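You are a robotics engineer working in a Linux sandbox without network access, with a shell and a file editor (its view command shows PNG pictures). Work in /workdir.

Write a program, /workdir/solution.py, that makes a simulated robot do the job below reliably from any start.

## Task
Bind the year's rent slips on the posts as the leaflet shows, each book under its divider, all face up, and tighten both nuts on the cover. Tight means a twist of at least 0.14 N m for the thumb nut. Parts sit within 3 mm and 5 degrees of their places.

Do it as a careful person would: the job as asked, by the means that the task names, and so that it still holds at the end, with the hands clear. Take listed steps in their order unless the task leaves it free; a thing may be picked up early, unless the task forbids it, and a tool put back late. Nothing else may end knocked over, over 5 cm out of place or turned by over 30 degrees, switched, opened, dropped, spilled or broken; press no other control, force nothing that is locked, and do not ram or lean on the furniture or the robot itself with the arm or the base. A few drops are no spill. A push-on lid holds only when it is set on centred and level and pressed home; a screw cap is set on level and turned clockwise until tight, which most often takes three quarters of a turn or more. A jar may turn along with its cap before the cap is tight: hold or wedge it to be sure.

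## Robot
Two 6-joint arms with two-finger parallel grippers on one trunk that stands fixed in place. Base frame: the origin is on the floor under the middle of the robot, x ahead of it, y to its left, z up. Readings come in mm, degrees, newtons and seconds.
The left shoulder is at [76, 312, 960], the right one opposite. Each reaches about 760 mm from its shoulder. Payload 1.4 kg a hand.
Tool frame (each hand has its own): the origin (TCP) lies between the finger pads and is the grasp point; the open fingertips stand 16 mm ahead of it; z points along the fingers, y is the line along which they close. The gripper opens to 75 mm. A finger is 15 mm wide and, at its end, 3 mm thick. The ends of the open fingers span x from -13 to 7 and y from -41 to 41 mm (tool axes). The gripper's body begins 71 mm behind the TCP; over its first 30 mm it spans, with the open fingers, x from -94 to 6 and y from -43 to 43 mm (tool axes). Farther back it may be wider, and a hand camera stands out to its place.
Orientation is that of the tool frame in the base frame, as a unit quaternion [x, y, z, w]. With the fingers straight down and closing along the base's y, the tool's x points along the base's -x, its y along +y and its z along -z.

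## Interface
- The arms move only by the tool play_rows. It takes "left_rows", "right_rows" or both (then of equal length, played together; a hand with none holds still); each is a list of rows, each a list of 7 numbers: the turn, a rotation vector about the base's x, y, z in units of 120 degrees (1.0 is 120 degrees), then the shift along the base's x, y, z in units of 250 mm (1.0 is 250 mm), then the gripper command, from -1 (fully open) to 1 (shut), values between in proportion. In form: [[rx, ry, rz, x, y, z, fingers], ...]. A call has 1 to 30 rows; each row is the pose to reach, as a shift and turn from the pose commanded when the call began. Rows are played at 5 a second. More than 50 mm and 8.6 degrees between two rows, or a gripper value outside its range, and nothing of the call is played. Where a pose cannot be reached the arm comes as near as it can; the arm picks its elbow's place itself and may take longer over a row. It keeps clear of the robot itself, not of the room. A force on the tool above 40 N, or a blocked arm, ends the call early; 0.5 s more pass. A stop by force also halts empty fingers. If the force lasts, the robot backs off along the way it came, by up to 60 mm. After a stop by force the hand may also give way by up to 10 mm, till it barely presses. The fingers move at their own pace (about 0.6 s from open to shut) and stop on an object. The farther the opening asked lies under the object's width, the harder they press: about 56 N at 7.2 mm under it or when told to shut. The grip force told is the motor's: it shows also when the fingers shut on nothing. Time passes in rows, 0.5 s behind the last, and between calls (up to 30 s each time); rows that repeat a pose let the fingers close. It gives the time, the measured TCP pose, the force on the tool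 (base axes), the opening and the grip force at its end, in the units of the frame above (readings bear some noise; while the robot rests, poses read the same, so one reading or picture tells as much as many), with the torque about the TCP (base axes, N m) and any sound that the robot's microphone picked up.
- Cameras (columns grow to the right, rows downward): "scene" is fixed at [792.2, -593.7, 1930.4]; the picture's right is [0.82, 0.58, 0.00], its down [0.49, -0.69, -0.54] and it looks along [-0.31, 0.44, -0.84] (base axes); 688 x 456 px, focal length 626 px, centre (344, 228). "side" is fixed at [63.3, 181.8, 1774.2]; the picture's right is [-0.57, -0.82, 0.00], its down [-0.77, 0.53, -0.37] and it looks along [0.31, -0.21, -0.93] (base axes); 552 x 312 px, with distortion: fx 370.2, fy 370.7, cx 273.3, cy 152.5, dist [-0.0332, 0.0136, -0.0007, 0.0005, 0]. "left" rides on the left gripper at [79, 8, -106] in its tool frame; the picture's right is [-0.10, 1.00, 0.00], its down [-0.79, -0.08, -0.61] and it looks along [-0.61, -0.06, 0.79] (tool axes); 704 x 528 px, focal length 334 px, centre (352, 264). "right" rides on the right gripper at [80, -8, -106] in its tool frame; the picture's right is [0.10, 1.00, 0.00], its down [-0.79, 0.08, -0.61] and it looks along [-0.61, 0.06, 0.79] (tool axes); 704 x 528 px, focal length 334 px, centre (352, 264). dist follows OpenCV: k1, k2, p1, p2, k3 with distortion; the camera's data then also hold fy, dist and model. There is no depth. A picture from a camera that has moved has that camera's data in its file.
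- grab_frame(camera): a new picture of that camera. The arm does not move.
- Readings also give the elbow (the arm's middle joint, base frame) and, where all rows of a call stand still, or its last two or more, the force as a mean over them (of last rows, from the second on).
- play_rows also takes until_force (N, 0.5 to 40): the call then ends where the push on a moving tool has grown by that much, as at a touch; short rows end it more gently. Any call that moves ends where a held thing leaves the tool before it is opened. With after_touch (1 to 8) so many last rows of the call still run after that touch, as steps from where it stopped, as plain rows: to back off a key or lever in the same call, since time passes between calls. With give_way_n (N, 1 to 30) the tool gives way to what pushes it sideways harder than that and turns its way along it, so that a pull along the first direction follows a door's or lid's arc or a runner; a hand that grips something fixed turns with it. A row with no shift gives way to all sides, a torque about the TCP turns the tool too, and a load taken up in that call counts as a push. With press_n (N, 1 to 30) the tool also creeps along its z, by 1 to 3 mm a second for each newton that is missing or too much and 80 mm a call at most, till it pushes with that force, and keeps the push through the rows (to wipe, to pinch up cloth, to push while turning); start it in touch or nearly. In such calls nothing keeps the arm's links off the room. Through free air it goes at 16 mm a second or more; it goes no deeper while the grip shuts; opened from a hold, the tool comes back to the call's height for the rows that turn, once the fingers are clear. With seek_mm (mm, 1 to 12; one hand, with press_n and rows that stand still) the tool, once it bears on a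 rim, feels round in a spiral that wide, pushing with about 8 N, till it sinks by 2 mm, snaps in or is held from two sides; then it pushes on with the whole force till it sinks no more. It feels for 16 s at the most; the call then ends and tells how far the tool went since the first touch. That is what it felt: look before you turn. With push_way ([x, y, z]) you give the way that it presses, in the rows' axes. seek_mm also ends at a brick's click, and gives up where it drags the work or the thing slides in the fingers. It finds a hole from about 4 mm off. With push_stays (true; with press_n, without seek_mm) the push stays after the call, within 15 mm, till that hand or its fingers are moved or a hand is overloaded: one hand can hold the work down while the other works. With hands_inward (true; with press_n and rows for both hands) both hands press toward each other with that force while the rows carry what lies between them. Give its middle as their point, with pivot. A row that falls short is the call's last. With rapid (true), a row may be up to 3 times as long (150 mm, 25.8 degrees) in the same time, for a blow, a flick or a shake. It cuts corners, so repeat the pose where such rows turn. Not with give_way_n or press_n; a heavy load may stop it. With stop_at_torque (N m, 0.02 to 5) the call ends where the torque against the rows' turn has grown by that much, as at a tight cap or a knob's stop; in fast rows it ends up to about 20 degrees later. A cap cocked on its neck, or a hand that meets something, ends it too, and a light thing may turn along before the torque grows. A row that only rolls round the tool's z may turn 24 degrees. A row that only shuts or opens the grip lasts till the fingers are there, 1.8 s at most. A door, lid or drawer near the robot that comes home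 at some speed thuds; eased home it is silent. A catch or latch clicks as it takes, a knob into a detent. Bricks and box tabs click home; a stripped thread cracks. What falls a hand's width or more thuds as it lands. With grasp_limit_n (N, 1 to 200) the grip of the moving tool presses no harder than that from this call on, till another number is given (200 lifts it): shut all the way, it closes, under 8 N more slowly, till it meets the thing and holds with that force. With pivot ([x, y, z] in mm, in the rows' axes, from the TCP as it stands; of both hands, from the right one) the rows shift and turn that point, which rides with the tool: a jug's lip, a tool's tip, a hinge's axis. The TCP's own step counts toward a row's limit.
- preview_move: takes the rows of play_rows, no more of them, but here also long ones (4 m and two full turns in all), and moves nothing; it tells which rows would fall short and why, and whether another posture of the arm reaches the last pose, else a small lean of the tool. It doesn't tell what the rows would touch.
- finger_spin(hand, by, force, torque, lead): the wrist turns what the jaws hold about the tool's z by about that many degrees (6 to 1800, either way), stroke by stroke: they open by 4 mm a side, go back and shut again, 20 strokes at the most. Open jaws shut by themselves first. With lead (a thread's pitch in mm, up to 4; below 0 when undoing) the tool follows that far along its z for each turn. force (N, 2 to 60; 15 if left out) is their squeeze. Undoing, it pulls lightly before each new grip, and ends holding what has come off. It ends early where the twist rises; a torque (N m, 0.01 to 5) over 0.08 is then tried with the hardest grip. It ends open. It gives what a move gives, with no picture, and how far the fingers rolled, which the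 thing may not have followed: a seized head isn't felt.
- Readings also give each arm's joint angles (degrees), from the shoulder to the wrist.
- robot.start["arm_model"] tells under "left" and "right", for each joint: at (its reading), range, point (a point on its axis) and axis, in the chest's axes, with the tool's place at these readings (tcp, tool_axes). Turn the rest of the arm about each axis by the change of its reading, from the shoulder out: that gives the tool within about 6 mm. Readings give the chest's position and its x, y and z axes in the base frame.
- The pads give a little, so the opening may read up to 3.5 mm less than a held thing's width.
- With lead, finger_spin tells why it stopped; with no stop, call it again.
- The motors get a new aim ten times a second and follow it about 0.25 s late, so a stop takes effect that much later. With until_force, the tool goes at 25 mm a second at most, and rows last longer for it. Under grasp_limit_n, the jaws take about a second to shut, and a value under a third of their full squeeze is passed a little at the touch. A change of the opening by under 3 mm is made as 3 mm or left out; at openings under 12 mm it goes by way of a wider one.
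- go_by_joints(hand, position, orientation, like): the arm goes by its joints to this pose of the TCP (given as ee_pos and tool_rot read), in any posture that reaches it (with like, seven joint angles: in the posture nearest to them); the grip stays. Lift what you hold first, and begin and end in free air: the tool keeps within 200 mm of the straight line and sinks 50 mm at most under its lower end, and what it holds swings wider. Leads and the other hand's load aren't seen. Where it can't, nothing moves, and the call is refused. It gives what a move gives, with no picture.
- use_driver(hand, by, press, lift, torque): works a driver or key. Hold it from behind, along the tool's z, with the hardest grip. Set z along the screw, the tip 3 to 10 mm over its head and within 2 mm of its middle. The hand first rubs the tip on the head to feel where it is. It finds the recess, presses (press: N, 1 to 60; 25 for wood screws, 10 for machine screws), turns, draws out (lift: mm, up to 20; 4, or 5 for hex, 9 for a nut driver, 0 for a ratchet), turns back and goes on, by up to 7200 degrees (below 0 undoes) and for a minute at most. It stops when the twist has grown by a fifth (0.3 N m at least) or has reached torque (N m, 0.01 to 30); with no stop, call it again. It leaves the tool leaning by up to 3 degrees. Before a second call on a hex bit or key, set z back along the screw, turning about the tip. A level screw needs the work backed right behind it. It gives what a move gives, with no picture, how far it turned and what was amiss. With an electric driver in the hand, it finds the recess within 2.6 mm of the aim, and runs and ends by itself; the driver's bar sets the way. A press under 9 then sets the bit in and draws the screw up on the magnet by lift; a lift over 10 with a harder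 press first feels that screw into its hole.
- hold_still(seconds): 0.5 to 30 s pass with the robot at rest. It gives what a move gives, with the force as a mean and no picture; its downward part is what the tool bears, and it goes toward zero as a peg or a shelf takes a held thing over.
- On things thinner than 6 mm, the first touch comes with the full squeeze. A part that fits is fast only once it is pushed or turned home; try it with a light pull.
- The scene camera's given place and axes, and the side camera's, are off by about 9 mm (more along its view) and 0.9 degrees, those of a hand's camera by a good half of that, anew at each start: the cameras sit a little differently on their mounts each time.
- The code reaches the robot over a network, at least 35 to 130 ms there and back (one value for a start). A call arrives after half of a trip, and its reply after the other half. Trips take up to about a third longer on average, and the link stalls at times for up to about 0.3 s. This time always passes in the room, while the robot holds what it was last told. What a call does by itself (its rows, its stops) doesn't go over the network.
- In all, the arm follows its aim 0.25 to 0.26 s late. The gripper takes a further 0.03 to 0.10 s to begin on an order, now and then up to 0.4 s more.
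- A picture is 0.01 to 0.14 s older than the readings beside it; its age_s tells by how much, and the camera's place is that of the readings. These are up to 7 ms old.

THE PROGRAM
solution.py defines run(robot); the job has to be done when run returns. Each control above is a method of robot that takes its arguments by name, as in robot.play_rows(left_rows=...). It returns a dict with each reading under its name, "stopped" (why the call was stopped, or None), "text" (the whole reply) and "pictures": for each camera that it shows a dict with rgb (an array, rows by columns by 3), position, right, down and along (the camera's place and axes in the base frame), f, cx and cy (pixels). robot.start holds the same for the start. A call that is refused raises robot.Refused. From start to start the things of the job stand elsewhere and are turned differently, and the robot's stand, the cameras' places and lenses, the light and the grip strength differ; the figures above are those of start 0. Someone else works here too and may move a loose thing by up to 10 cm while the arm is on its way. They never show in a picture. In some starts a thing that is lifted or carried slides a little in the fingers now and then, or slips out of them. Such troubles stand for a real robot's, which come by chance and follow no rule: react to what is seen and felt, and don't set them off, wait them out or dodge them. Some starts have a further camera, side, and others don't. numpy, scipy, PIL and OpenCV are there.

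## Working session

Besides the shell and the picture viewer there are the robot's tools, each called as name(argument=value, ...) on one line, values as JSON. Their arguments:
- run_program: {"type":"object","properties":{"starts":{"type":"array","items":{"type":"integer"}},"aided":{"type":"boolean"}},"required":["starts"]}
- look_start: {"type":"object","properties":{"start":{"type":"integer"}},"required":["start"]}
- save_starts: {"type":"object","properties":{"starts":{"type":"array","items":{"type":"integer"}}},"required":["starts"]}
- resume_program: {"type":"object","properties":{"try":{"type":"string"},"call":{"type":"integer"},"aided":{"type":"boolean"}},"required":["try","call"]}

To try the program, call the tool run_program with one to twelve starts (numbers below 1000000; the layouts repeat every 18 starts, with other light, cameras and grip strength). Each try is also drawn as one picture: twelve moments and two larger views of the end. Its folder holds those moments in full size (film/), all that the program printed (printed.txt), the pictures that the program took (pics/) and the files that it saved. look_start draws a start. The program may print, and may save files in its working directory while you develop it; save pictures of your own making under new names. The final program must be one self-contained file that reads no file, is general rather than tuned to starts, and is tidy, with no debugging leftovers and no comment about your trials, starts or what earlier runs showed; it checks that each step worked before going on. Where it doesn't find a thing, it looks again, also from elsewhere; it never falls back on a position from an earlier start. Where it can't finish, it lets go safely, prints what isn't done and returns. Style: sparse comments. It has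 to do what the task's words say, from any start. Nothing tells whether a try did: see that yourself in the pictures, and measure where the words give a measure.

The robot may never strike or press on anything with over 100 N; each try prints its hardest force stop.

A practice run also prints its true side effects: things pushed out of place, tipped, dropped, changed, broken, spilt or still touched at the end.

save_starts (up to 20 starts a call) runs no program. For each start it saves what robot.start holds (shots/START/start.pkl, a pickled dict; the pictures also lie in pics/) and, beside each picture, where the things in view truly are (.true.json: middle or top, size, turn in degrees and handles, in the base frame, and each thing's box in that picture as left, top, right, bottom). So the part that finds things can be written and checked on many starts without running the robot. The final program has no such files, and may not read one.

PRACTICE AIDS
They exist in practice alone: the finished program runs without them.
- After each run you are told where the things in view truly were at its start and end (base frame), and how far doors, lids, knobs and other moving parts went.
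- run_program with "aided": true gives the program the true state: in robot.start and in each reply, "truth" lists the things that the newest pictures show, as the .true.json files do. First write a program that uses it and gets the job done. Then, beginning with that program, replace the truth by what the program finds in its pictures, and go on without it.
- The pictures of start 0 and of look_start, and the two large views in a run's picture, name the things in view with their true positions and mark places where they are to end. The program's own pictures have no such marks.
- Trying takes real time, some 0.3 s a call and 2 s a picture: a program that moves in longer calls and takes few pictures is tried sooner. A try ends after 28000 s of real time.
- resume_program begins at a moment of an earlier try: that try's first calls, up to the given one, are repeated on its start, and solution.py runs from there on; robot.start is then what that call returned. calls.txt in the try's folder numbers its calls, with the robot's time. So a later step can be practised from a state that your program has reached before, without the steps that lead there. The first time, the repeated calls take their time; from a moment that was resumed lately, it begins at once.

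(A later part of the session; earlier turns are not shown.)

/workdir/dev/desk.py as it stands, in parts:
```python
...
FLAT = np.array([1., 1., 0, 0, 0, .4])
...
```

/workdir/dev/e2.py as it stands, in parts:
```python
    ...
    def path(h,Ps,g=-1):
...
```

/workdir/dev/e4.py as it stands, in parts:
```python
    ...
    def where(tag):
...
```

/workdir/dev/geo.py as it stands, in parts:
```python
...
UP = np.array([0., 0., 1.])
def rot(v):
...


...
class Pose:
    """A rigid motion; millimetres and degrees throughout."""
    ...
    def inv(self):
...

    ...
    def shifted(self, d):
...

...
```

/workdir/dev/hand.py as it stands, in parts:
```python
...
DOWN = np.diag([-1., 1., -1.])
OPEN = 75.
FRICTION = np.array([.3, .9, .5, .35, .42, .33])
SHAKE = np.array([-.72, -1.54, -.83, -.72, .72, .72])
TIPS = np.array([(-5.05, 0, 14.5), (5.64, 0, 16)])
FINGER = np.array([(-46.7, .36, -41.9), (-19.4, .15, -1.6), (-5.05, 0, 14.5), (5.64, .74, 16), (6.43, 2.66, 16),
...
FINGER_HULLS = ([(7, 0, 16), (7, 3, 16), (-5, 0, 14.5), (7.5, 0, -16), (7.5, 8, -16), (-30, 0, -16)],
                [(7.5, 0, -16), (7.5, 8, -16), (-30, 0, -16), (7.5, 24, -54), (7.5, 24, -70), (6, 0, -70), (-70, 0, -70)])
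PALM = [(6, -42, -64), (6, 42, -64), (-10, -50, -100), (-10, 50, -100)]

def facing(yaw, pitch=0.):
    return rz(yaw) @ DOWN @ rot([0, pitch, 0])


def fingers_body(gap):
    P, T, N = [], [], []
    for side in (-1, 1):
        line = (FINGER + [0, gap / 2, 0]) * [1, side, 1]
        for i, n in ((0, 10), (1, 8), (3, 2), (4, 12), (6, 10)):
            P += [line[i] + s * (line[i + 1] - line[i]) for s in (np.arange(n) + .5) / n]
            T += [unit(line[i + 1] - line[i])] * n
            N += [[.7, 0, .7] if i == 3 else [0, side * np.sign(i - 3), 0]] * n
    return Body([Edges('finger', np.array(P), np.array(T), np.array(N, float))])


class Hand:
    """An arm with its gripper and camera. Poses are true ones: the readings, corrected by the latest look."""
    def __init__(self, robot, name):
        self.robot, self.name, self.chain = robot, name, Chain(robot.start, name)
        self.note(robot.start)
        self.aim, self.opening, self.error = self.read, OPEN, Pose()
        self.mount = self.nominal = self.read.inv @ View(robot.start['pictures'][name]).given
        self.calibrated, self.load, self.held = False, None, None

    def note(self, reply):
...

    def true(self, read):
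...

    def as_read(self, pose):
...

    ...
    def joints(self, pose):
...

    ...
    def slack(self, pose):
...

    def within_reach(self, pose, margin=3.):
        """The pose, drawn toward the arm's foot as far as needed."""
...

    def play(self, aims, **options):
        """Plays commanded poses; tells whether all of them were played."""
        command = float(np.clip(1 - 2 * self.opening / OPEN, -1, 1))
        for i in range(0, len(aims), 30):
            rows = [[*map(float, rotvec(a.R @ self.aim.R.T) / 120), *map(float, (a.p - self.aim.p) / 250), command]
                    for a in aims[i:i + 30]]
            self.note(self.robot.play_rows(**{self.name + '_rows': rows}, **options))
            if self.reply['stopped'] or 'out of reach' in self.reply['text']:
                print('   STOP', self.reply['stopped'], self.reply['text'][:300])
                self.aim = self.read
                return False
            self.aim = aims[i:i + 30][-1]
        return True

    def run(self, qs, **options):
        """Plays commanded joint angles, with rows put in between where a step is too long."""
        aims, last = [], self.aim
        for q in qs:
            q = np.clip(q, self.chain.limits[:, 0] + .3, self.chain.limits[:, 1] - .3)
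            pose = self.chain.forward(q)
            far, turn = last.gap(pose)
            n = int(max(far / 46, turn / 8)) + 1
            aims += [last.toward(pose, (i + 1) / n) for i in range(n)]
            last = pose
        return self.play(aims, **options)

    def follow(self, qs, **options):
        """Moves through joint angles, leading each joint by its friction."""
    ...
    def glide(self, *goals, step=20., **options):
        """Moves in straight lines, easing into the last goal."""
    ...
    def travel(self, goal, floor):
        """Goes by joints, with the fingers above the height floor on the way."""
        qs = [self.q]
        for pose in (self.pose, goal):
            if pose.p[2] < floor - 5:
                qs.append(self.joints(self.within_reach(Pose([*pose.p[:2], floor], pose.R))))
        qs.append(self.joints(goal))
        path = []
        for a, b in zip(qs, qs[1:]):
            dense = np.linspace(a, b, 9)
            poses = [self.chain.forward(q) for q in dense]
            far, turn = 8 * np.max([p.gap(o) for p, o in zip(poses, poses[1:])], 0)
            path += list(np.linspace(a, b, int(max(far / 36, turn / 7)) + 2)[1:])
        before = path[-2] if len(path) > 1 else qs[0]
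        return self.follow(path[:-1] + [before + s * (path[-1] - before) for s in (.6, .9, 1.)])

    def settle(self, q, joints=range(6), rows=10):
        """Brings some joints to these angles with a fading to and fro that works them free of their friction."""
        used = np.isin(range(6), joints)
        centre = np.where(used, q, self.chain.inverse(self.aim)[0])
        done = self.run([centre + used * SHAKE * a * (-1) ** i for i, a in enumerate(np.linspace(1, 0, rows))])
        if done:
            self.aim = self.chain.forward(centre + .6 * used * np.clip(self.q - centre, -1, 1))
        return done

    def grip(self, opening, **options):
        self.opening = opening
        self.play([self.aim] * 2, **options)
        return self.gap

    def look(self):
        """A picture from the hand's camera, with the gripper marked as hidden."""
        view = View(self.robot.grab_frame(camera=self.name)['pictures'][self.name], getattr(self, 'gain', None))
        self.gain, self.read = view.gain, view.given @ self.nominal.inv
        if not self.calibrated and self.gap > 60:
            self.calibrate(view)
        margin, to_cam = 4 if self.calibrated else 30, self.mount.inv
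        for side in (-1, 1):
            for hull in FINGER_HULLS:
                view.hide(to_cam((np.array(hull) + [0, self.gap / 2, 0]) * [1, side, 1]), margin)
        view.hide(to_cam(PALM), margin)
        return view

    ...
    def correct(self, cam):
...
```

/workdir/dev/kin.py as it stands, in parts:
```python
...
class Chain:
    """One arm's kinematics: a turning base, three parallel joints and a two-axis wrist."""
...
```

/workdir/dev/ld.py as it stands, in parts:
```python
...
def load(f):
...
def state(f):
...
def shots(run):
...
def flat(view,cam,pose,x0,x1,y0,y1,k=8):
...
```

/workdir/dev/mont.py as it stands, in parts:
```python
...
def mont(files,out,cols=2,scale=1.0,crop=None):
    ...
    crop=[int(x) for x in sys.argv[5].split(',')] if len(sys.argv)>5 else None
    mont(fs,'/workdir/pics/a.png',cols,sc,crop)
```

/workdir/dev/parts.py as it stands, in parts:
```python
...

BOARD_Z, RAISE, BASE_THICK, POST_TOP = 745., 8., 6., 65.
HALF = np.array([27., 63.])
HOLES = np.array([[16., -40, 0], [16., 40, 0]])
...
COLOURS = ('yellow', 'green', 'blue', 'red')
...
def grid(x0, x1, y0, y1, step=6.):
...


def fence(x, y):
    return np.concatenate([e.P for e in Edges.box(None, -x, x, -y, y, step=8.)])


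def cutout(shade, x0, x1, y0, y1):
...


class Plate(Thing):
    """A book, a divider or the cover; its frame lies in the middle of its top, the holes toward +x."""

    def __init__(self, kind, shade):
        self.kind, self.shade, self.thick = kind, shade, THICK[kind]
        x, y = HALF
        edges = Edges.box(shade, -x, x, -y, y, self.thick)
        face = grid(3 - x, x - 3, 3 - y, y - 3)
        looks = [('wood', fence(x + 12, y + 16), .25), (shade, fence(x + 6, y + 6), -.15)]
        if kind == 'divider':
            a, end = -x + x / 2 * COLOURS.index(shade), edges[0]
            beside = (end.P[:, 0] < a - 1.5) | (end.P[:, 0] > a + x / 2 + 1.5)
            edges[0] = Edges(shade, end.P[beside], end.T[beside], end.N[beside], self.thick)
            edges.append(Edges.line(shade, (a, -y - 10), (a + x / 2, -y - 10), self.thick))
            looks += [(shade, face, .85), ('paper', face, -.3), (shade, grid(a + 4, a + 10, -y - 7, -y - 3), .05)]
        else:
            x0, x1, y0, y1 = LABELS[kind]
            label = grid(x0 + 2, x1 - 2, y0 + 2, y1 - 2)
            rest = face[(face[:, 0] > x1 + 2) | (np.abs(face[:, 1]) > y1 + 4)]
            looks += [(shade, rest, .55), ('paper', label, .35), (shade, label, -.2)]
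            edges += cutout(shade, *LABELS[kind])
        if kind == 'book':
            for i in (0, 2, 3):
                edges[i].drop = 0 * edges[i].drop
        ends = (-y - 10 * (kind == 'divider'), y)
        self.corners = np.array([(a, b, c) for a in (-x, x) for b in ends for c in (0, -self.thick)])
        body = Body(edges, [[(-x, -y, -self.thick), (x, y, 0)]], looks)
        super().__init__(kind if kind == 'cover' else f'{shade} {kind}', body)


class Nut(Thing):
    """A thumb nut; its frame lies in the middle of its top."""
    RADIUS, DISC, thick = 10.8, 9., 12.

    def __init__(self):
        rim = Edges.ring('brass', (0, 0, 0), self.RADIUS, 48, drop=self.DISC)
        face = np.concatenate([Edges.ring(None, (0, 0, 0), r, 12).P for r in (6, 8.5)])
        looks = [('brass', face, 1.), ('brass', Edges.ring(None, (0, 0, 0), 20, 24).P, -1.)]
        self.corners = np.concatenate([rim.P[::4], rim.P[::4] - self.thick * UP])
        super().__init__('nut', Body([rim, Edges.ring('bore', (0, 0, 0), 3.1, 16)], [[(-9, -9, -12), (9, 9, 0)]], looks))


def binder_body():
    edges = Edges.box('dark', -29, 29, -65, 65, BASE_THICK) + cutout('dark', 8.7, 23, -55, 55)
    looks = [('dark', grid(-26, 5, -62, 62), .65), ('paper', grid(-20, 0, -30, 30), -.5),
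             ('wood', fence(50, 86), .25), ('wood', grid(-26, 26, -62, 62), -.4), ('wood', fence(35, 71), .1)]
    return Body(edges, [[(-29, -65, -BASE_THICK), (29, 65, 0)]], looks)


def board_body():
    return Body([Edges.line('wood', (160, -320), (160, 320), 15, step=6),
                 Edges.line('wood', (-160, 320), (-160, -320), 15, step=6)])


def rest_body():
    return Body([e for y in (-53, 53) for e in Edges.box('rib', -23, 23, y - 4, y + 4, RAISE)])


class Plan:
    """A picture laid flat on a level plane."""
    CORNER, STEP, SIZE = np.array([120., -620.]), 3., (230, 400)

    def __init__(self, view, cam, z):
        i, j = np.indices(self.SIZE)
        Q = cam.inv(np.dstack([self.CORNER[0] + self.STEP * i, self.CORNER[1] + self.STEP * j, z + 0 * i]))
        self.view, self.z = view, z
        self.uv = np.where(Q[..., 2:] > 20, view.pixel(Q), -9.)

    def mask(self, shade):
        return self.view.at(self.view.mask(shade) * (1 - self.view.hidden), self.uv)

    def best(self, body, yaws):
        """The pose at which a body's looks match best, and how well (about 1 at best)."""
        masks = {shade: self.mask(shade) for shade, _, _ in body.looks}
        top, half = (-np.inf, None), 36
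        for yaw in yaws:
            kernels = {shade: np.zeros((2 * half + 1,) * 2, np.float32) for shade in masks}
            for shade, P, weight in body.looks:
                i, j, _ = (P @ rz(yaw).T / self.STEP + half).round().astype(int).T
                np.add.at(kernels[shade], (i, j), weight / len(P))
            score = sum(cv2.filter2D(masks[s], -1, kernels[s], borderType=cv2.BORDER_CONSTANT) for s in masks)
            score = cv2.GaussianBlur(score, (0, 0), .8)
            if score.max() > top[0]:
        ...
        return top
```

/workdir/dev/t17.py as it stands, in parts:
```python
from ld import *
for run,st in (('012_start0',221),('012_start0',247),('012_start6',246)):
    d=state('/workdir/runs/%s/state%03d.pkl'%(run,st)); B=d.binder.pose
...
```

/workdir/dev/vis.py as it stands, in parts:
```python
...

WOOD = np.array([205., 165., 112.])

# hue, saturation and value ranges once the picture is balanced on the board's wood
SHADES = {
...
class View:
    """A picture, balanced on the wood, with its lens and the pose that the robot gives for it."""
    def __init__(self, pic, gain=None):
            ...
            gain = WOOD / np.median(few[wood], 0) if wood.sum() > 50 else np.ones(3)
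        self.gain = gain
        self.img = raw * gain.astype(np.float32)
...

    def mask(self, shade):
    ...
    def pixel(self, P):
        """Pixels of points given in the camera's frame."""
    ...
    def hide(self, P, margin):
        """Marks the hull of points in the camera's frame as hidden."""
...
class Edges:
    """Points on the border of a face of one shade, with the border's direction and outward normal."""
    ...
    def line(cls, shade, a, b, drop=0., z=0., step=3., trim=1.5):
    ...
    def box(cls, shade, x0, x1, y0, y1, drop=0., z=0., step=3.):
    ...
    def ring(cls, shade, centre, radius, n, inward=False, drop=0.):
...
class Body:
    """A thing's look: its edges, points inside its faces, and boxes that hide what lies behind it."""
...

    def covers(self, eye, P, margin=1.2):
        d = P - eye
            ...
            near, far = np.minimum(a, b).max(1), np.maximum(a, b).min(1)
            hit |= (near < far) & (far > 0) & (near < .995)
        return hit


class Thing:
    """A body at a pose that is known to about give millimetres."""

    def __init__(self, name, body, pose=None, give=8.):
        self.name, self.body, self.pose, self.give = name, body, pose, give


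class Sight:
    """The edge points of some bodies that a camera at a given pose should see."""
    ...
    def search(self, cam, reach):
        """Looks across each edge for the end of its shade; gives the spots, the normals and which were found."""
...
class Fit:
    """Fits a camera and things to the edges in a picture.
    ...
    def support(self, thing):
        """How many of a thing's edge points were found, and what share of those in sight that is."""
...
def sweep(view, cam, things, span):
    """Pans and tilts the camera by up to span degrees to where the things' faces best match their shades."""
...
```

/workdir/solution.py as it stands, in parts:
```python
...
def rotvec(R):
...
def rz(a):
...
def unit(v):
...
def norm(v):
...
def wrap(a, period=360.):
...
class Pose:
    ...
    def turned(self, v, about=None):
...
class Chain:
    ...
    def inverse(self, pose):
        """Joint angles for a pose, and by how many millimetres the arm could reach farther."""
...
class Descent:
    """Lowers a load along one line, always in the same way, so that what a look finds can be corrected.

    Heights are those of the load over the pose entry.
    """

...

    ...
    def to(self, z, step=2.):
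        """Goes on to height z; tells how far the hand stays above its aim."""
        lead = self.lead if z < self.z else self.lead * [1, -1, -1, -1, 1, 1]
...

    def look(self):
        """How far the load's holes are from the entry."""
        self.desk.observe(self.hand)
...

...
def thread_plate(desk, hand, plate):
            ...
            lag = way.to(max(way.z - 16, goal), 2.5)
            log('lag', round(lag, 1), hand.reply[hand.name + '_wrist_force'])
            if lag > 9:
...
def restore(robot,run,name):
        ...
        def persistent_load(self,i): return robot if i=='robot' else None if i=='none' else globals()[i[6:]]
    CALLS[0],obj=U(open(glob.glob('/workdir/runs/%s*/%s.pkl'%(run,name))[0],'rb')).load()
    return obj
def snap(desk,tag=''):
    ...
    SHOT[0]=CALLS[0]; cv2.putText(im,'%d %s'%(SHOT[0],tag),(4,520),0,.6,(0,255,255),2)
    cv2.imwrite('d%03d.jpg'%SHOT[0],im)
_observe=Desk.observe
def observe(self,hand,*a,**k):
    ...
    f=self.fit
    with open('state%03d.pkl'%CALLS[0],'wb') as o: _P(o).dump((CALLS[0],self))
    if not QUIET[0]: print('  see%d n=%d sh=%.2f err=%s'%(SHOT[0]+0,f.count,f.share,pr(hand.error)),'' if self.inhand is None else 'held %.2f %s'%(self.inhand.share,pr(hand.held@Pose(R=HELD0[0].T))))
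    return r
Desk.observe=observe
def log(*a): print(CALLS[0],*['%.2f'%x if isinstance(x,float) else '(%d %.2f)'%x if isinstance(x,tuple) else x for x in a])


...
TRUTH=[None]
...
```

```bash
cd /workdir; cat > dev/t18.py <<'E'
from ld import *
st=pickle.load(open('/workdir/shots/0/start.pkl','rb'))
ch={n:Chain(st,n) for n in('left','right')}
slots={'ybook':(108,235,8),'gdiv':(108,-235,3),'cover':(112,70,5),'bdiv':(0,235,3),'rbook':(0,-235,8),'rdiv':(-108,235,3),'ydiv':(-108,-235,3),'gbook':(-108,79,8),'bbook':(-108,-79,8)}
opts=sorted([(abs(sk)*.5+lean+.15*abs(p+5)+.1*abs(al),sk,lean,p,al) for sk in range(-25,26,5) for lean in (0,3,6,9) for p in range(-45,21,5) for al in (0,-15,15,-30,30)])
for B in [(537,40),(487,-110),(487,-10),(487,-60),(437,-160),(487,40),(437,-110),(437,40)]:
  for name,(x,y,t) in slots.items():
    P=Pose([B[0]-8+x,B[1]+y,753+t]); S=Pose([B[0],B[1],780]); res=[]
    for both in (0,1):
      found=None
      for c,sk,lean,p,al in opts:
        if lean>{8:9,5:6,3:6}[t]: continue
        for n,k in ch.items():
          if np.hypot(*(P.p[:2]-k.base[:2]))>680: continue
          for flip in (90,-90):
            R=rot([0,-lean,0])@facing(flip+sk,p); g=Pose(np.array([0,al,-7])-R@[0,0,15],R)
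            spots=[P@g]+([(S@g).shifted(45*UP),S@g] if both else [])
            if all(k.slack(s)>4 for s in spots): found=(n[0],flip,'skew',sk,'lean',lean,'pitch',p,'al',al); break
          if found: break
        if found: break
      res.append(found)
    if res[1] is None or res[1][3] or res[1][5] or res[1][7]<-25: print(B,name,res[0],'  BOTH',res[1] if res[1]!=res[0] else 'same',flush=True)
E
time python3 dev/t18.py
```

```text
(537, 40) ybook ('l', -90, 'skew', 10, 'lean', 9, 'pitch', -30, 'al', 0)   BOTH same
(537, 40) gdiv ('r', 90, 'skew', -15, 'lean', 3, 'pitch', -40, 'al', 0)   BOTH same
(537, 40) cover ('l', -90, 'skew', 20, 'lean', 0, 'pitch', -45, 'al', 0)   BOTH same
(537, 40) rbook ('r', 90, 'skew', 0, 'lean', 0, 'pitch', -5, 'al', 0)   BOTH ('r', 90, 'skew', 0, 'lean', 0, 'pitch', -40, 'al', 0)
(537, 40) ydiv ('r', 90, 'skew', 0, 'lean', 0, 'pitch', -5, 'al', 0)   BOTH ('l', -90, 'skew', 0, 'lean', 0, 'pitch', -35, 'al', 0)
(487, -110) ybook ('l', -90, 'skew', 0, 'lean', 0, 'pitch', -40, 'al', 0)   BOTH same
(487, -110) gdiv ('r', 90, 'skew', 0, 'lean', 3, 'pitch', -5, 'al', 0)   BOTH same
(487, -110) cover ('r', 90, 'skew', -5, 'lean', 0, 'pitch', -45, 'al', 0)   BOTH same
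(487, -110) bdiv ('l', 90, 'skew', 0, 'lean', 0, 'pitch', -5, 'al', 0)   BOTH ('r', 90, 'skew', 0, 'lean', 0, 'pitch', -35, 'al', 0)
(487, -10) ybook ('l', 90, 'skew', 0, 'lean', 3, 'pitch', -5, 'al', 0)   BOTH ('l', -90, 'skew', 0, 'lean', 3, 'pitch', -15, 'al', 0)
(487, -10) gdiv ('r', 90, 'skew', 0, 'lean', 3, 'pitch', -5, 'al', 0)   BOTH ('r', 90, 'skew', 0, 'lean', 3, 'pitch', -10, 'al', 0)
(487, -10) cover ('l', -90, 'skew', 5, 'lean', 0, 'pitch', -40, 'al', 0)   BOTH same
(487, -60) ybook ('l', 90, 'skew', 0, 'lean', 3, 'pitch', 0, 'al', 0)   BOTH ('l', -90, 'skew', 0, 'lean', 0, 'pitch', -35, 'al', 0)
(487, -60) gdiv ('r', 90, 'skew', 0, 'lean', 3, 'pitch', -5, 'al', 0)   BOTH same
(487, -60) cover ('l', -90, 'skew', 5, 'lean', 0, 'pitch', -45, 'al', 15)   BOTH same
(487, -60) bdiv ('l', 90, 'skew', 0, 'lean', 0, 'pitch', -5, 'al', 0)   BOTH ('l', -90, 'skew', 0, 'lean', 0, 'pitch', -30, 'al', 0)
(437, -160) ybook ('l', 90, 'skew', 0, 'lean', 0, 'pitch', -5, 'al', 0)   BOTH ('l', -90, 'skew', 0, 'lean', 0, 'pitch', -35, 'al', 0)
(487, 40) ybook ('l', 90, 'skew', 0, 'lean', 3, 'pitch', -5, 'al', 0)   BOTH ('l', -90, 'skew', 0, 'lean', 3, 'pitch', -5, 'al', 0)
(487, 40) gdiv ('r', -90, 'skew', 0, 'lean', 3, 'pitch', -5, 'al', 0)   BOTH ('r', 90, 'skew', 0, 'lean', 0, 'pitch', -35, 'al', 0)
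(487, 40) cover ('l', 90, 'skew', 0, 'lean', 3, 'pitch', 15, 'al', 0)   BOTH same
real	0m3.768s
user	0m3.728s
sys	0m0.108s
```

```bash
cd /workdir; cat > dev/t19.py <<'E'
from ld import *
from mont import mont
ims=[]
S6=shots('012_start6')
for k,z in ((0,0),(2,0)):
    st,pic=S6[k+1]; d=state(st); h=d.working; v=View(load(pic)); B=d.binder.pose
    im=flat(v,h.camera,B@Pose([0,0,z]),-60,130,-110,110,3)
    for x in range(-60,131,10): cv2.line(im,(0,(130-x)*3),(6,(130-x)*3),(0,0,255)); cv2.putText(im,str(x),(8,(130-x)*3+4),0,.35,(255,0,0))
    for y in range(-100,101,20): cv2.line(im,((110-y)*3,560),((110-y)*3,570),(0,0,255)); cv2.putText(im,str(y),((110-y)*3-8,556),0,.35,(255,0,0))
    ims.append(im)
mont(ims,'/workdir/pics/a.png',2)
for s in range(18):
    T=json.load(open(f'/workdir/shots/{s}/pics/000_scene.true.json'))['things']
    c=[t for t in T if 'cover' in t['name']]
    T2=json.load(open(f'/workdir/shots/{s+18}/pics/000_scene.true.json'))['things']
    if c: print(s,[(np.array(t['centre'])-[c[0]['centre'][0]-104,c[0]['centre'][1]-70,745]).astype(int).tolist()+[t['tilt']] for t in T if 'nut' in t['name']],[t['centre'] for t in T if 'nut' in t['name']]==[t['centre'] for t in T2 if 'nut' in t['name']])
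E
python3 dev/t19.py
```

```text
0 [[134, -133, 6, 0], [-46, -100, 6, 0]] True
1 [[56, -142, 6, 0], [-29, -140, 6, 0]] True
2 [[-5, -141, 6, 0], [59, -116, 6, 0]] True
3 [[110, -84, 6, 0], [68, -119, 6, 0]] True
4 [[-58, -47, 6, 0], [18, -101, 6, 0]] True
5 [[-195, -2, -9, 180], [18, -96, 6, 0]] True
6 [[-60, -52, 6, 0], [123, -61, 6, 0]] True
7 [[-55, -115, 6, 0], [7, -113, 6, 0]] True
8 [[-178, 80, -6, 41], [-52, -133, 6, 0]] True
9 [[-28, -103, 6, 0], [120, -23, 6, 0]] True
10 [[9, -131, 6, 0], [102, -90, 6, 0]] True
11 [[115, -101, 6, 0], [21, -117, 6, 0]] True
12 [[136, -34, 6, 0], [-56, -21, 6, 0]] True
13 [[57, -93, 6, 0], [125, -84, 6, 0]] True
14 [[141, -32, 6, 0], [60, -103, 6, 0]] True
15 [[98, -142, 6, 0], [6, -106, 6, 0]] True
16 [[-34, -137, 6, 0], [55, -128, 6, 0]] True
17 [[-178, -137, -5, 53], [104, -137, 6, 0]] True
```

View /workdir/pics/a.png

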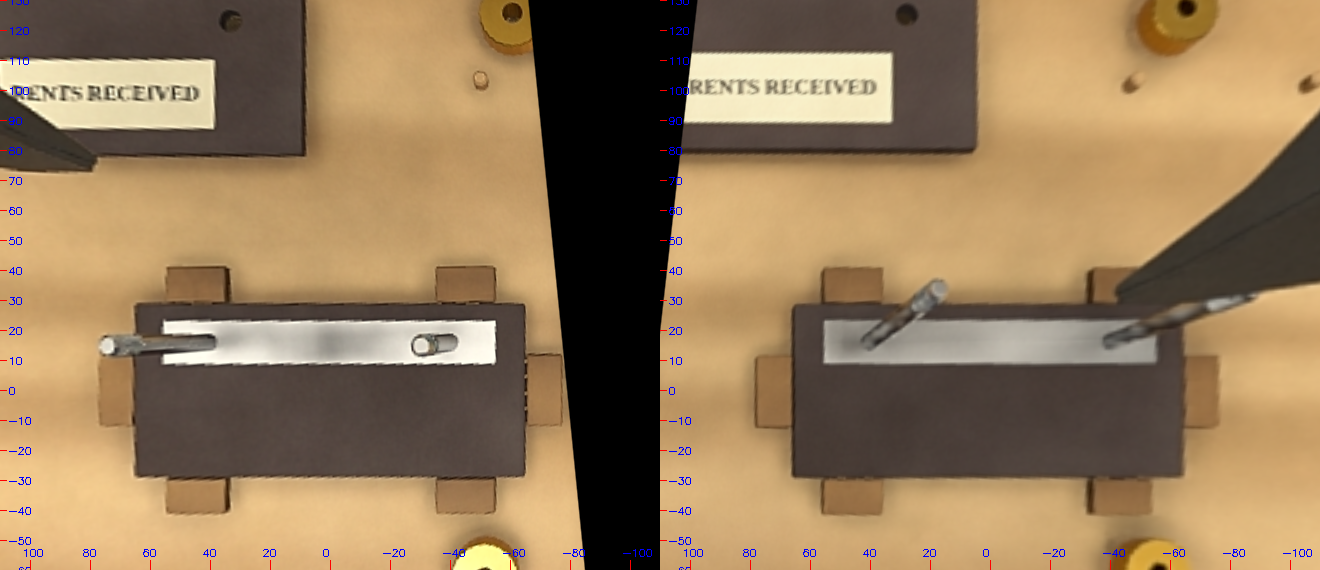

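```bash
cd /workdir; cat > dev/t20.py <<'E'
from ld import *
C=[(sx*35.4,sy*45,6,10) for sx in(-1,1) for sy in(-1,1)]+[(0,sy*71.4,12,6) for sy in(-1,1)]
rows=[]
for run in ('012_start6','012_start0'):
  for st,pic in shots(run)[:22]:
    d=state(st); h=d.working; v=View(load(pic)); B=d.binder.pose
    if d.stack or h.load is not None: continue
    for side in (-1, 1):
        for hull in FINGER_HULLS: v.hide(h.mount.inv((np.array(hull) + [0, h.gap / 2, 0]) * [1, side, 1]), 4)
    v.hide(h.mount.inv(PALM),4)
    f=Fit(v,h.camera,d.marks,[FLAT*t.give for t in d.marks],(5,5,5,1.5,1.5,1.5),reaches=(3,2))
    if f.support(d.binder)[0]<120: continue
    out=[]
    for H in (4,5,6):
      es=[]
      for x,y,a,b in C:
        for e in Edges.box('rib',x-a,x+a,y-b,y+b,H,H-6,2.):
            if e.N[0]@[np.sign(x),0,0]<0 or (x==0 and e.N[0][1]*y<0): continue
            es.append(e)
      res=[]
      for e in es:
        t=Thing('c',Body([e]),B); s=Sight(v,f.cam,[t.body],[B],[d.binder])
        if len(s.P)<3: continue
        spot,n,found=s.search(f.cam,3)
        if found.mean()<.6: continue
        uv=v.pixel(f.cam.inv(s.P)); k=((v.pixel(f.cam.inv(s.P+s.N))-uv)*n).sum(1)
        facing_=((f.cam.p-s.P[0])@s.N[0])>0
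        res.append((facing_,np.median((((spot-uv)*n).sum(1)/k)[found])))
      res=np.array(res); out.append('H%d n=%d near %.2f far %.2f sd %.2f'%(H,len(res),res[res[:,0]>0,1].mean(),res[res[:,0]==0,1].mean(),res[:,1].std()))
    print(st[-16:],' | '.join(out))
E
python3 dev/t20.py
```

```text
rt6/state004.pkl H4 n=15 near -0.44 far 0.46 sd 0.57 | H5 n=14 near -0.44 far 0.14 sd 0.43 | H6 n=14 near -0.44 far -0.07 sd 0.37
rt6/state005.pkl H4 n=15 near -0.44 far 0.47 sd 0.57 | H5 n=15 near -0.44 far 0.16 sd 0.42 | H6 n=14 near -0.44 far -0.07 sd 0.35
rt6/state008.pkl H4 n=16 near 0.02 far 0.22 sd 0.34 | H5 n=16 near 0.02 far -0.19 sd 0.33 | H6 n=16 near 0.02 far -0.59 sd 0.47
rt6/state009.pkl H4 n=16 near 0.02 far 0.22 sd 0.35 | H5 n=16 near 0.02 far -0.17 sd 0.33 | H6 n=16 near 0.02 far -0.58 sd 0.46
rt0/state004.pkl H4 n=17 near -0.20 far 0.15 sd 0.28 | H5 n=17 near -0.20 far -0.18 sd 0.31 | H6 n=17 near -0.20 far -0.50 sd 0.51
rt0/state005.pkl H4 n=17 near -0.20 far 0.18 sd 0.29 | H5 n=17 near -0.20 far -0.15 sd 0.30 | H6 n=17 near -0.20 far -0.48 sd 0.50
rt0/state008.pkl H4 n=14 near -0.32 far 0.29 sd 0.43 | H5 n=15 near -0.32 far 0.07 sd 0.32 | H6 n=15 near -0.32 far -0.16 sd 0.33
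rt0/state009.pkl H4 n=15 near -0.32 far 0.30 sd 0.41 | H5 n=15 near -0.32 far 0.08 sd 0.32 | H6 n=15 near -0.32 far -0.15 sd 0.33
```

```bash
cd /workdir; mkdir -p old && cp -r dev old/dev_012; python3 - <<'E'
s=open('dev/vis.py').read()
s=s.replace('''class Thing:
    """A body at a pose that is known to about give millimetres."""

    def __init__(self, name, body, pose=None, give=8.):
        self.name, self.body, self.pose, self.give = name, body, pose, give
''','''class Thing:
    """A body at a pose that is known to about give millimetres; ways scales that along and about x, y, z."""

    def __init__(self, name, body, pose=None, give=8., ways=FLAT):
        self.name, self.body, self.pose, self.give, self.ways = name, body, pose, give, ways
''')
s=s.replace('''WOOD = np.array([205., 165., 112.])
''','''WOOD = np.array([205., 165., 112.])
FLAT = np.array([1., 1., 0, 0, 0, .4])
''')
open('dev/vis.py','w').write(s)

s=open('dev/parts.py').read()
s=s.replace('''BOARD_Z, RAISE, BASE_THICK, POST_TOP = 745., 8., 6., 65.
''','''TABLE_Z, BOARD_Z, RAISE, BASE_THICK, POST_HEIGHT = 730., 745., 8., 6., 59.
''')
s=s.replace('''def fence(x, y):''','''def block(x, y, a, b, low, high):
    return (x - a, y - b, low), (x + a, y + b, high)


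def fence(x, y):''')
s=s.replace('''the holes toward +x."""

    def __init__(self, kind, shade):''','''the holes toward +x."""
    width, opening, squeeze = 54., 68., 35.
    leeway = np.array([5., 4.])
    askew = np.array([1., 1., .7, .7, .7, .4])

    def __init__(self, kind, shade):''')
s=s.replace("body = Body(edges, [[(-x, -y, -self.thick), (x, y, 0)]], looks)","body = Body(edges, [block(0, 0, x, y, -self.thick, 0)], looks)")
a=s.index('class Nut(Thing)'); b=s.index('class Plan:')
s=s[:a]+'''class Nut(Thing):
    """A thumb nut: a knurled disc on a collar; its frame lies in the middle of its top."""
    thick, disc = 12., 9.
    width, opening, squeeze = 21.6, 36., 25.
    leeway = np.array([2.5, 4.])
    askew = np.array([1., 1., .7, 1.5, 1.5, 0])

    def __init__(self):
        rim = Edges.ring('brass', (0, 0, 0), self.width / 2, 48, drop=self.disc)
        face = np.concatenate([Edges.ring(None, (0, 0, 0), r, 12).P for r in (6, 8.5)])
        looks = [('brass', face, 1.), ('brass', Edges.ring(None, (0, 0, 0), 20, 24).P, -1.)]
        self.corners = np.concatenate([rim.P[::4], rim.P[::4] - self.disc * UP])
        body = Body([rim, Edges.ring('bore', (0, 0, 0), 3.1, 16)], [block(0, 0, 10, 10, -self.thick, 0)], looks)
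        super().__init__('nut', body, ways=FLAT * [1, 1, 0, 0, 0, 0])


def binder_body():
    """The base with its posts, and the cleats that hold it."""
    edges = Edges.box('dark', -29, 29, -65, 65, BASE_THICK) + cutout('dark', 8.7, 23, -55, 55)
    boxes = [block(0, 0, 29, 65, -BASE_THICK, 0)] + [block(x, y, 2.5, 2.5, 0, POST_HEIGHT) for x, y, _ in HOLES]
    cleats = [(x, y, 5.9, 9.9) for x in (-35.4, 35.4) for y in (-45, 45)] + [(0, y, 11.9, 5.9) for y in (-71.4, 71.4)]
    for x, y, a, b in cleats:
        outward = [x, y * (x == 0), 0]
        edges += [e for e in Edges.box('rib', x - a, x + a, y - b, y + b, 5, -1, 2.5) if e.N[0] @ outward >= 0]
        boxes.append(block(x, y, a, b, -BASE_THICK, -1))
    looks = [('dark', grid(-26, 5, -62, 62), .65), ('paper', grid(-20, 0, -30, 30), -.5),
             ('wood', fence(50, 86), .25), ('wood', grid(-26, 26, -62, 62), -.4), ('wood', fence(35, 71), .1)]
    return Body(edges, boxes, looks)


def board_body():
    """The board with its end rails and pegs."""
    depth = BOARD_Z - TABLE_Z
    edges = [Edges.line('wood', (160 * s, -320 * s), (160 * s, 320 * s), depth, step=6) for s in (1, -1)]
    boxes = [block(0, 0, 158.5, 330, -depth, -.3)] + [block(0, y, 160, 4, 0, 8) for y in (-326, 326)]
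    return Body(edges, boxes + [block(110, y, 2, 2, 0, 7) for y in (-45, -85)])


def rest_body():
    """The two ribs that a plate lies on."""
    return Body([e for y in (-53, 53) for e in Edges.box('rib', -23, 23, y - 4, y + 4, RAISE)],
                [block(0, y, 22, 3, -RAISE, -.3) for y in (-53, 53)])


'''+s[b:]
open('dev/parts.py','w').write(s)

s=open('dev/hand.py').read()
s=s.replace('''def facing(yaw''','''class Mishap(Exception):
    """A step went wrong and may be tried again."""


def facing(yaw''',1)
s=s.replace('''def fingers_body(gap):''','''def gripper_points(gap):
    """Points on the underside of the fingers, the palm and the camera."""
    cuts = ((16, 5, 3), (14.5, -5, 3), (7, -12, 4), (-2, -19.5, 5.5), (-16, -30, 8.5), (-30, -39, 15), (-45, -50, 21))
    fingers = [(x, side * (gap / 2 + y), z) for z, rear, thick in cuts for x in np.linspace(rear, 7, 4)
               for y in (0, thick) for side in (-1, 1)]
    camera = [(x, y, z) for x, z in ((62, -104), (74, -92), (92, -94), (100, -110)) for y in (-22, -7, 7, 22)]
    return np.concatenate([fingers, grid(-94, 6, -43, 43, 14) - 71 * UP, camera])


def fingers_body(gap):''')
s=s.replace('''            if self.reply['stopped'] or 'out of reach' in self.reply['text']:
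                print('   STOP', self.reply['stopped'], self.reply['text'][:300])
                self.aim = self.read
                return False
            self.aim = aims[i:i + 30][-1]
        return True

    def run(self, qs, **options):
        """Plays commanded joint angles, with rows put in between where a step is too long."""
        aims, last = [], self.aim
''','''            short = self.reply['stopped'] or 'out of reach' in self.reply['text']
            self.aim = self.read if short else aims[i:i + 30][-1]
            if short:
                log('STOP', self.reply['text'][:self.reply['text'].find('left_ee')])
            if self.load is not None and self.gap < self.load.width - 12:
                raise Mishap(f'the {self.load.name} slipped out of the fingers')
            if short:
                return False
        return True

    def run(self, qs, **options):
        """Plays commanded joint angles, with rows put in between where a step is too long."""
        aims, last, pace = [], self.aim, 3 if options.get('rapid') else 1
''')
s=s.replace("n = int(max(far / 46, turn / 8)) + 1","n = int(max(far / 46, turn / 8) / pace) + 1")
s=s.replace('''        return self.follow(path[:-1] + [before + s * (path[-1] - before) for s in (.6, .9, 1.)])
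''','''        if self.follow(path[:-1] + [before + s * (path[-1] - before) for s in (.6, .9, 1.)]):
            self.check_aim()

    def check_aim(self):
        """In free air the arm rests within its friction of the aim; if not, the aim is set anew."""
        if (np.abs(self.chain.inverse(self.aim)[0] - self.q) > 1.5 * FRICTION + .6).any():
            log('AIM', self.chain.inverse(self.aim)[0] - self.q)
            self.aim = self.read
            self.note(self.robot.go_by_joints(hand=self.name, position=self.read.p.tolist(),
                                              orientation=Rot.from_matrix(self.read.R).as_quat().tolist(),
                                              like=self.reply[self.name + '_joint angles']))
''')
a=s.index('    def settle('); b=s.index('    def grip(')
s=s[:a]+'''    def rise(self, height):
        self.glide(self.within_reach(self.pose.shifted(max(height - self.pose.p[2], 0) * UP)), step=15)

'''+s[b:]
s=s.replace("SHAKE = np.array([-.72, -1.54, -.83, -.72, .72, .72])\n","")
s=s.replace("self.calibrated, self.load, self.held = False, None, None","self.calibrated, self.load, self.held, self.gain = False, None, None, None")
s=s.replace("getattr(self, 'gain', None)","self.gain")
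s=s.replace('''    def look(self):''','''    def release(self):
        load, self.load = self.load, None
        self.grip(load.opening)

    def look(self):''')
open('dev/hand.py','w').write(s)
E
cat > dev/desk.py <<'E'
from hand import *

CLEAR = BOARD_Z + BASE_THICK + POST_HEIGHT + 42


class Unfinished(Exception):
    """The job cannot go on."""


class Desk:
    """What is known of the board and the things on it, kept up to date from the pictures."""

    def __init__(self, robot):
        self.robot = robot
        self.hands = [Hand(robot, name) for name in ('left', 'right')]
        self.plates = [Plate(kind, c) for c in COLOURS for kind in ('book', 'divider')] + [Plate('cover', 'dark')]
        self.nuts = [Nut(), Nut()]
        self.binder = Thing('binder', binder_body())
        self.board = Thing('board', board_body(), ways=np.array([1., 0, 0, 0, 0, .2]))
        self.rests, self.stack, self.working = [], [], None

    @property
    def things(self):
        loads = [hand.load for hand in self.hands]
        return [t for t in (self.binder, self.board, *self.plates, *self.nuts, *self.rests)
                if t.pose is not None and t not in loads]

    @property
    def free_rests(self):
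        lying = [t.pose.p for t in self.things if t in self.plates and t not in self.stack]
        return [r for r in self.rests if all((np.abs(r.pose.inv(p)[:2]) > 2 * HALF - 4).any() for p in lying)]

    @property
    def marks(self):
        unseen = set(self.stack[:-1] + self.rests) - set(self.free_rests)
        return [t for t in self.things if t not in unseen]

    def blocked(self, P, *without):
        """Whether any of these points lies in or under something."""
        if P[:, 2].min() < TABLE_Z + .3:
            return True
        eye = P.mean(0) + 1e4 * UP
        for thing in self.things:
            if thing not in without and (thing is self.board or norm(thing.pose.p[:2] - eye[:2]) < 220):
                if thing.body.covers(thing.pose.inv(eye), thing.pose.inv(P), 2., 1.).any():
                    return True
        return False

    def use(self, hand):
        """Moves the other hand out of the way."""
        if self.working not in (None, hand):
            self.park(self.working)
        self.working = hand

    def park(self, hand):
        hand.travel(hand.true(Pose([260, np.sign(hand.chain.base[1]) * 460, 950], DOWN)), CLEAR + 20)
        if self.working is hand:
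            self.working = None

    def picture(self, camera):
        return View(self.robot.grab_frame(camera=camera)['pictures'][camera])

    def spot(self, view, cam, thing, yaws):
        """How well, and where, a thing shows best in a view if it lies flat."""
        hidden = view.hidden.copy()
        if thing in self.nuts:
            for other in self.things:
                if other in self.plates + self.nuts and other is not thing:
                    view.hide(cam.inv(other.pose(other.corners)), 2)
        top = BOARD_Z + (BASE_THICK if thing is self.binder else thing.thick + RAISE * (thing in self.plates))
        plan = Plan(view, cam, top - 4 * (thing in self.nuts))
        score, pose = plan.best(thing.body, [0] if thing in self.nuts else yaws, self.board.pose)
        view.hidden = hidden
        return score, Pose([*pose.p[:2], top], pose.R)

    def overview(self, view, cam):
        """Adds the things that are still missing and show well in a view."""
        missing = [t for t in (self.binder, *self.plates, *self.nuts) if t.pose is None]
        for thing in missing:
            score, pose = self.spot(view, cam, thing, range(-8, 9, 4))
            log(thing.name, score, pose.p)
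            if score > (.55 if thing in self.nuts else .7):
                thing.pose = pose
        found = [t for t in missing if t.pose is not None and t not in self.nuts]
        marks = self.marks
        if found:
            fit = Fit(view, cam, marks, [t.ways * t.give for t in marks], (9, 9, 9, .9, .9, .9), reaches=(5, 3, 2))
        for thing in found:
            thing.pose = fit.poses[thing]
            if thing is self.binder:
                thing.give, self.board.pose = 0., thing.pose @ Pose([-8, 0, -BASE_THICK])
            else:
                self.rests.append(Thing('rest', rest_body(), thing.pose.shifted(-thing.thick * UP), 4.))

    def weigh_load(self, hand, view):
        """Finds how the load sits in the hand, and hides it in the view."""
        load = Thing('load', hand.load.body, hand.pose @ hand.held)
        give = (3, 3, 3, 5, 5, 3) if hand.load in self.plates else (1.5, 1.5, .5, .7, .7, 0)
        fits = []
        for reaches in ((3, 2, 2), (7, 3, 2), (24, 12, 6, 3, 2)):
            if not fits or fits[-1].share < .85:
                fits.append(Fit(view, hand.camera, [load], give, reaches=reaches))
        fit = max(fits, key=lambda f: f.count)
        trace('inhand', fit)
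        if fit.share > .5:
            hand.held = hand.pose.inv @ fit.poses[load]
        view.hide((hand.mount.inv @ hand.held)(hand.load.corners), 4)

    def observe(self, hand, loose=(), span=0):
        """Looks with a hand's camera: finds how its load sits, where the hand truly is, and where loose things lie."""
        view = hand.view = hand.look()
        if hand.load is not None:
            self.weigh_load(hand, view)
        marks = self.marks
        gives = [t.ways * (max(t.give, 6.) if t in loose else t.give) for t in marks]
        for span in (span, 12):
            cam = sweep(view, hand.camera, marks, span) if span else hand.camera
            spread = (25, 25, 10, 5, 5, 4) if span else (5, 5, 5, 1.5, 1.5, 1.5)
            reaches = (24, 14, 7, 3, 2) if span else (12, 6, 3, 2)
            fit = Fit(view, cam, marks, gives, spread, self.stack[:-1], reaches)
            trace('fit', fit)
            if fit.count > 40 and fit.share > .5:
                break
        else:
            return None
        hand.correct(fit.cam)
        for thing in marks:
            count, share = fit.support(thing)
            free = thing.ways > 0
            give = (fit.doubts[thing][free] / thing.ways[free]).max() + .0012 * norm(thing.pose.p - fit.cam.p)
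            if count > 15 and share > .5 and (thing in loose or give < .8 * thing.give):
                thing.pose, thing.give = fit.poses[thing], give
        return fit

    def visit(self, point, height=150.):
        """Brings a hand's camera over a point; gives the hand, which has not looked yet."""
        options = []
        for hand in self.hands:
            heading = np.degrees(np.arctan2(*(point[:2] - hand.chain.base[:2])[::-1]))
            for pitch in (10, -5, -20):
                for turn in (-80, -40, 0, 40, 80):
                    wanted = Pose([*point[:2], BOARD_Z + height], facing(heading + turn, pitch))
                    pose = hand.within_reach(wanted, 6)
                    if hand.slack(pose) > 3:
                        effort = norm(pose.p - wanted.p) + .6 * abs(pitch - 10) + 15 * (hand is not self.working)
                        options.append((effort + .1 * pose.gap(hand.pose)[1], hand, pose))
        if not options:
            return None
        _, hand, pose = min(options, key=lambda o: o[0])
        self.use(hand)
        hand.opening = OPEN
        hand.travel(pose, CLEAR + 20)
        return hand

    def survey(self):
        """Finds the binder and the parts, and each hand's true place."""
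        scene = View(self.robot.start['pictures']['scene'])
        self.overview(scene, scene.given)
        for hand in self.hands:
            self.park(hand)
        for camera in ('scene', 'side'):
            if len(self.things) < 22 and camera in self.robot.start['pictures']:
                view = self.picture(camera)
                self.overview(view, view.given)
        for y in (0, -150, 150):
            if self.binder.pose is None and (hand := self.visit(np.array([450., y]), 220)):
                self.overview(hand.look(), hand.camera)
        if self.binder.pose is None:
            raise Unfinished('the binder was not found')
        for rest in self.rests:
            rest.pose.R = self.binder.pose.R
        for hand, yaw in zip(self.hands[::-1], (90, -90)):
            self.use(hand)
            hand.travel(hand.within_reach(self.binder.pose @ Pose([0, 0, 150], facing(yaw)), 12), CLEAR + 20)
            self.observe(hand, span=12)
            self.observe(hand)
            self.hands[0].error.p = hand.error.p.copy()

    def inspect(self, hand, thing, guess):
        """Works out from a hand's last picture how a thing near the pose guess lies, at whatever slant."""
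        slants = [(0, 0, 0)] + [rz(a) @ [40, 0, 0] for a in range(0, 360, 90 if thing in self.plates else 45)]
        best = 0, None
        for turn in (0, 180) if thing in self.plates else (0,):
            for slant in slants:
                trial = Thing(thing.name, thing.body, guess @ Pose(R=rot(slant) @ rz(turn)))
                fit = Fit(hand.view, hand.camera, [trial], 15 * thing.askew, reaches=(24, 14, 7, 3, 2, 2))
                if fit.share > .55 and fit.count * fit.share > best[0]:
                    best = fit.count * fit.share, fit.poses[trial]
        log('inspect', thing.name, best[0], best[1] and pr(self.binder.pose.inv @ best[1]))
        if best[0] > 30:
            thing.pose, thing.give, thing.ways = best[1], 3., thing.askew
        return best[0] > 30

    def sights(self):
        """Views of the table from one place after another."""
        if self.working is not None and self.observe(self.working, span=3):
            yield self.working.view, self.working.camera
        for camera in ('scene', 'side'):
            if camera in self.robot.start['pictures']:
                if self.working is not None:
                    self.park(self.working)
                view, marks = self.picture(camera), self.marks
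                yield view, Fit(view, sweep(view, view.given, marks, 3), marks, 0, (9, 9, 9, .9, .9, .9), reaches=(7, 3, 2)).cam
        for x, y in ((0, 0), (-100, -200), (100, -200), (100, 200), (-100, 200), (-180, 0), (0, -380), (0, 380)):
            hand = self.visit(self.board.pose([x, y, 0]), 230)
            if hand and self.observe(hand, span=6):
                yield hand.view, hand.camera

    def locate(self, thing):
        """Searches for a thing that is not where it was thought to be."""
        thing.pose, yaws = None, range(-180, 180, 10)
        for view, cam in self.sights():
            score, guess = self.spot(view, cam, thing, yaws)
            log('locate', thing.name, score, guess.p)
            if score > .4 and (hand := self.visit(guess.p, 120)):
                self.observe(hand, span=6)
                score, guess = self.spot(hand.view, hand.camera, thing, yaws)
                if score > .3 and self.inspect(hand, thing, guess):
                    return
        raise Unfinished(f'the {thing.name} was not found')
E
python3 - <<'E'
s=open('/workdir/dev/vis.py').read()
s=s.replace("def covers(self, eye, P, margin=1.2):","def covers(self, eye, P, margin=1.2, before=.995):")
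s=s.replace("(near < .995)","(near < before)")
open('/workdir/dev/vis.py','w').write(s)
s=open('/workdir/dev/parts.py').read()
s=s.replace('''    def best(self, body, yaws):
        """The pose at which a body's looks match best, and how well (about 1 at best)."""
        masks = {shade: self.mask(shade) for shade, _, _ in body.looks}
''','''    def best(self, body, yaws, board=None):
        """The pose at which a body's looks match best, short of the leaflet, and how well (about 1 at best)."""
        masks = {shade: self.mask(shade) for shade, _, _ in body.looks}
        rows = None if board is None else int((board.p[0] + 175 - self.CORNER[0]) / self.STEP)
''')
s=s.replace("score = cv2.GaussianBlur(score, (0, 0), .8)","score = cv2.GaussianBlur(score, (0, 0), .8)[:rows]")
open('/workdir/dev/parts.py','w').write(s)
E
cat > dev/carry.py <<'E'
from desk import *


def tips_at(point, R):
    """The tool's pose that has the fingertips centred over a point and their lowest corner at its height."""
    tips = TIPS @ R.T
    return Pose(point - np.r_[tips[:, :2].mean(0), tips[:, 2].min()], R)


def lift_to_clear(desk, thing, pose, most):
    """By how much a grasp must be raised for the fingers to stay off other things; None if by more than most."""
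    P = pose(np.concatenate([gripper_points(thing.opening), gripper_points(thing.width)]))
    return next((h for h in np.arange(0, most + .1, 1.5) if not desk.blocked(P + h * UP, thing)), None)


def strain(hand, *poses):
    """A cost that grows as the arm nears its full stretch, where it moves less exactly."""
    if any(hand.slack(p) < 3 for p in poses):
        return np.inf
    return 100 / min(hand.chain.inverse(hand.as_read(p))[1] for p in poses)


def pick(desk, hand, thing, grasp):
    """Takes a thing with the tool at grasp in its frame; gives False if it lies otherwise than planned."""
    planned = thing.pose
    desk.use(hand)
    hand.opening = OPEN
    hand.travel(hand.within_reach((planned @ grasp).shifted(70 * UP)), CLEAR)
    for height in (22, 0):
        fit = desk.observe(hand, [thing], span=6 * (height > 0))
        log('over', thing.name, fit and fit.support(thing), (planned.inv @ thing.pose).p)
        if height and (not fit or fit.support(thing)[1] < .55):
            thing.pose = None
            return False
        far, turn = planned.gap(thing.pose)
        if far > 14 or turn > 8 or hand.slack(thing.pose @ grasp) < 0:
            hand.rise(CLEAR)
            return False
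        hand.opening = thing.opening
        hand.glide(hand.within_reach((thing.pose @ grasp).shifted(height * UP), 1), step=12 if height else 5)
    near_floor = lift_to_clear(desk, thing, (thing.pose @ grasp).shifted(-1.5 * UP), 0) is None
    trim = -1.5 * near_floor * UP
    for attempt in range(5):
        desk.observe(hand, [thing])
        goal = thing.pose @ grasp
        off = hand.pose.p - goal.p
        across = (off * [1, 1, 0]) @ goal.R[:, :2]
        log('pick', thing.name, across, off[2], near_floor)
        if (np.abs(across) < thing.leeway).all() and -3.5 < off[2] < 2 - near_floor:
            break
        if attempt == 4:
            raise Mishap(f'the fingers did not get round the {thing.name}')
        trim -= .7 * off
        hand.glide(hand.pose.shifted(14 * UP), goal.shifted(trim + 12 * UP), goal.shifted(trim), step=5)
    if abs(hand.grip(0, grasp_limit_n=thing.squeeze) - thing.width) > .2 * thing.width:
        thing.pose = None
        raise Mishap(f'the grip on the {thing.name} failed')
    for rest in desk.rests:
        if thing in desk.plates and rest.give > 3 and norm(rest.pose.p[:2] - thing.pose.p[:2]) < 8:
            rest.pose.p[:2], rest.give = thing.pose.p[:2], 1.
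    hand.load, hand.held = thing, hand.pose.inv @ thing.pose
    hand.held.p[1] = 0
    hand.glide(hand.within_reach(hand.pose.shifted(25 * UP)), step=8)
    desk.observe(hand)
    return True


def put_down(desk, hand, spot):
    """Lays the load down at a pose."""
    thing = hand.load
    hand.travel(hand.within_reach((spot @ hand.held.inv).shifted(25 * UP)), CLEAR)
    desk.observe(hand, span=3)
    hand.glide(hand.within_reach(spot @ hand.held.inv, 1), step=5)
    desk.observe(hand)
    hand.glide(hand.within_reach((spot @ hand.held.inv).shifted(-UP), 1), step=3)
    thing.pose, thing.give = Pose([*(hand.pose @ hand.held).p[:2], spot.p[2]], (hand.pose @ hand.held).R), 6.
    thing.ways = thing.askew
    hand.release()
    hand.rise(CLEAR)


class Descent:
    """Lowers a load along one line, always in the same way, so that what a look finds can be corrected.

    Heights are those of the load over the pose entry, at which its holes just meet the tips of the posts.
    """

    def __init__(self, desk, hand, entry, holes):
        self.desk, self.hand, self.entry, self.holes = desk, hand, entry, holes
        hand.travel(hand.within_reach(entry.shifted(28 * UP) @ hand.held.inv), CLEAR)
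        desk.observe(hand, span=3)
        if hand.slack(entry @ hand.held.inv) < 0:
            raise Mishap(f'the {hand.load.name} sits badly in the hand')
        self.line = hand.as_read(entry @ hand.held.inv)
        self.lead = FRICTION * np.where(self.q(-5) > self.q(5) - .02, 1, -1)
        self.z = (entry.inv @ hand.pose @ hand.held).p[2]
        self.off = self.miss = None

    def q(self, z):
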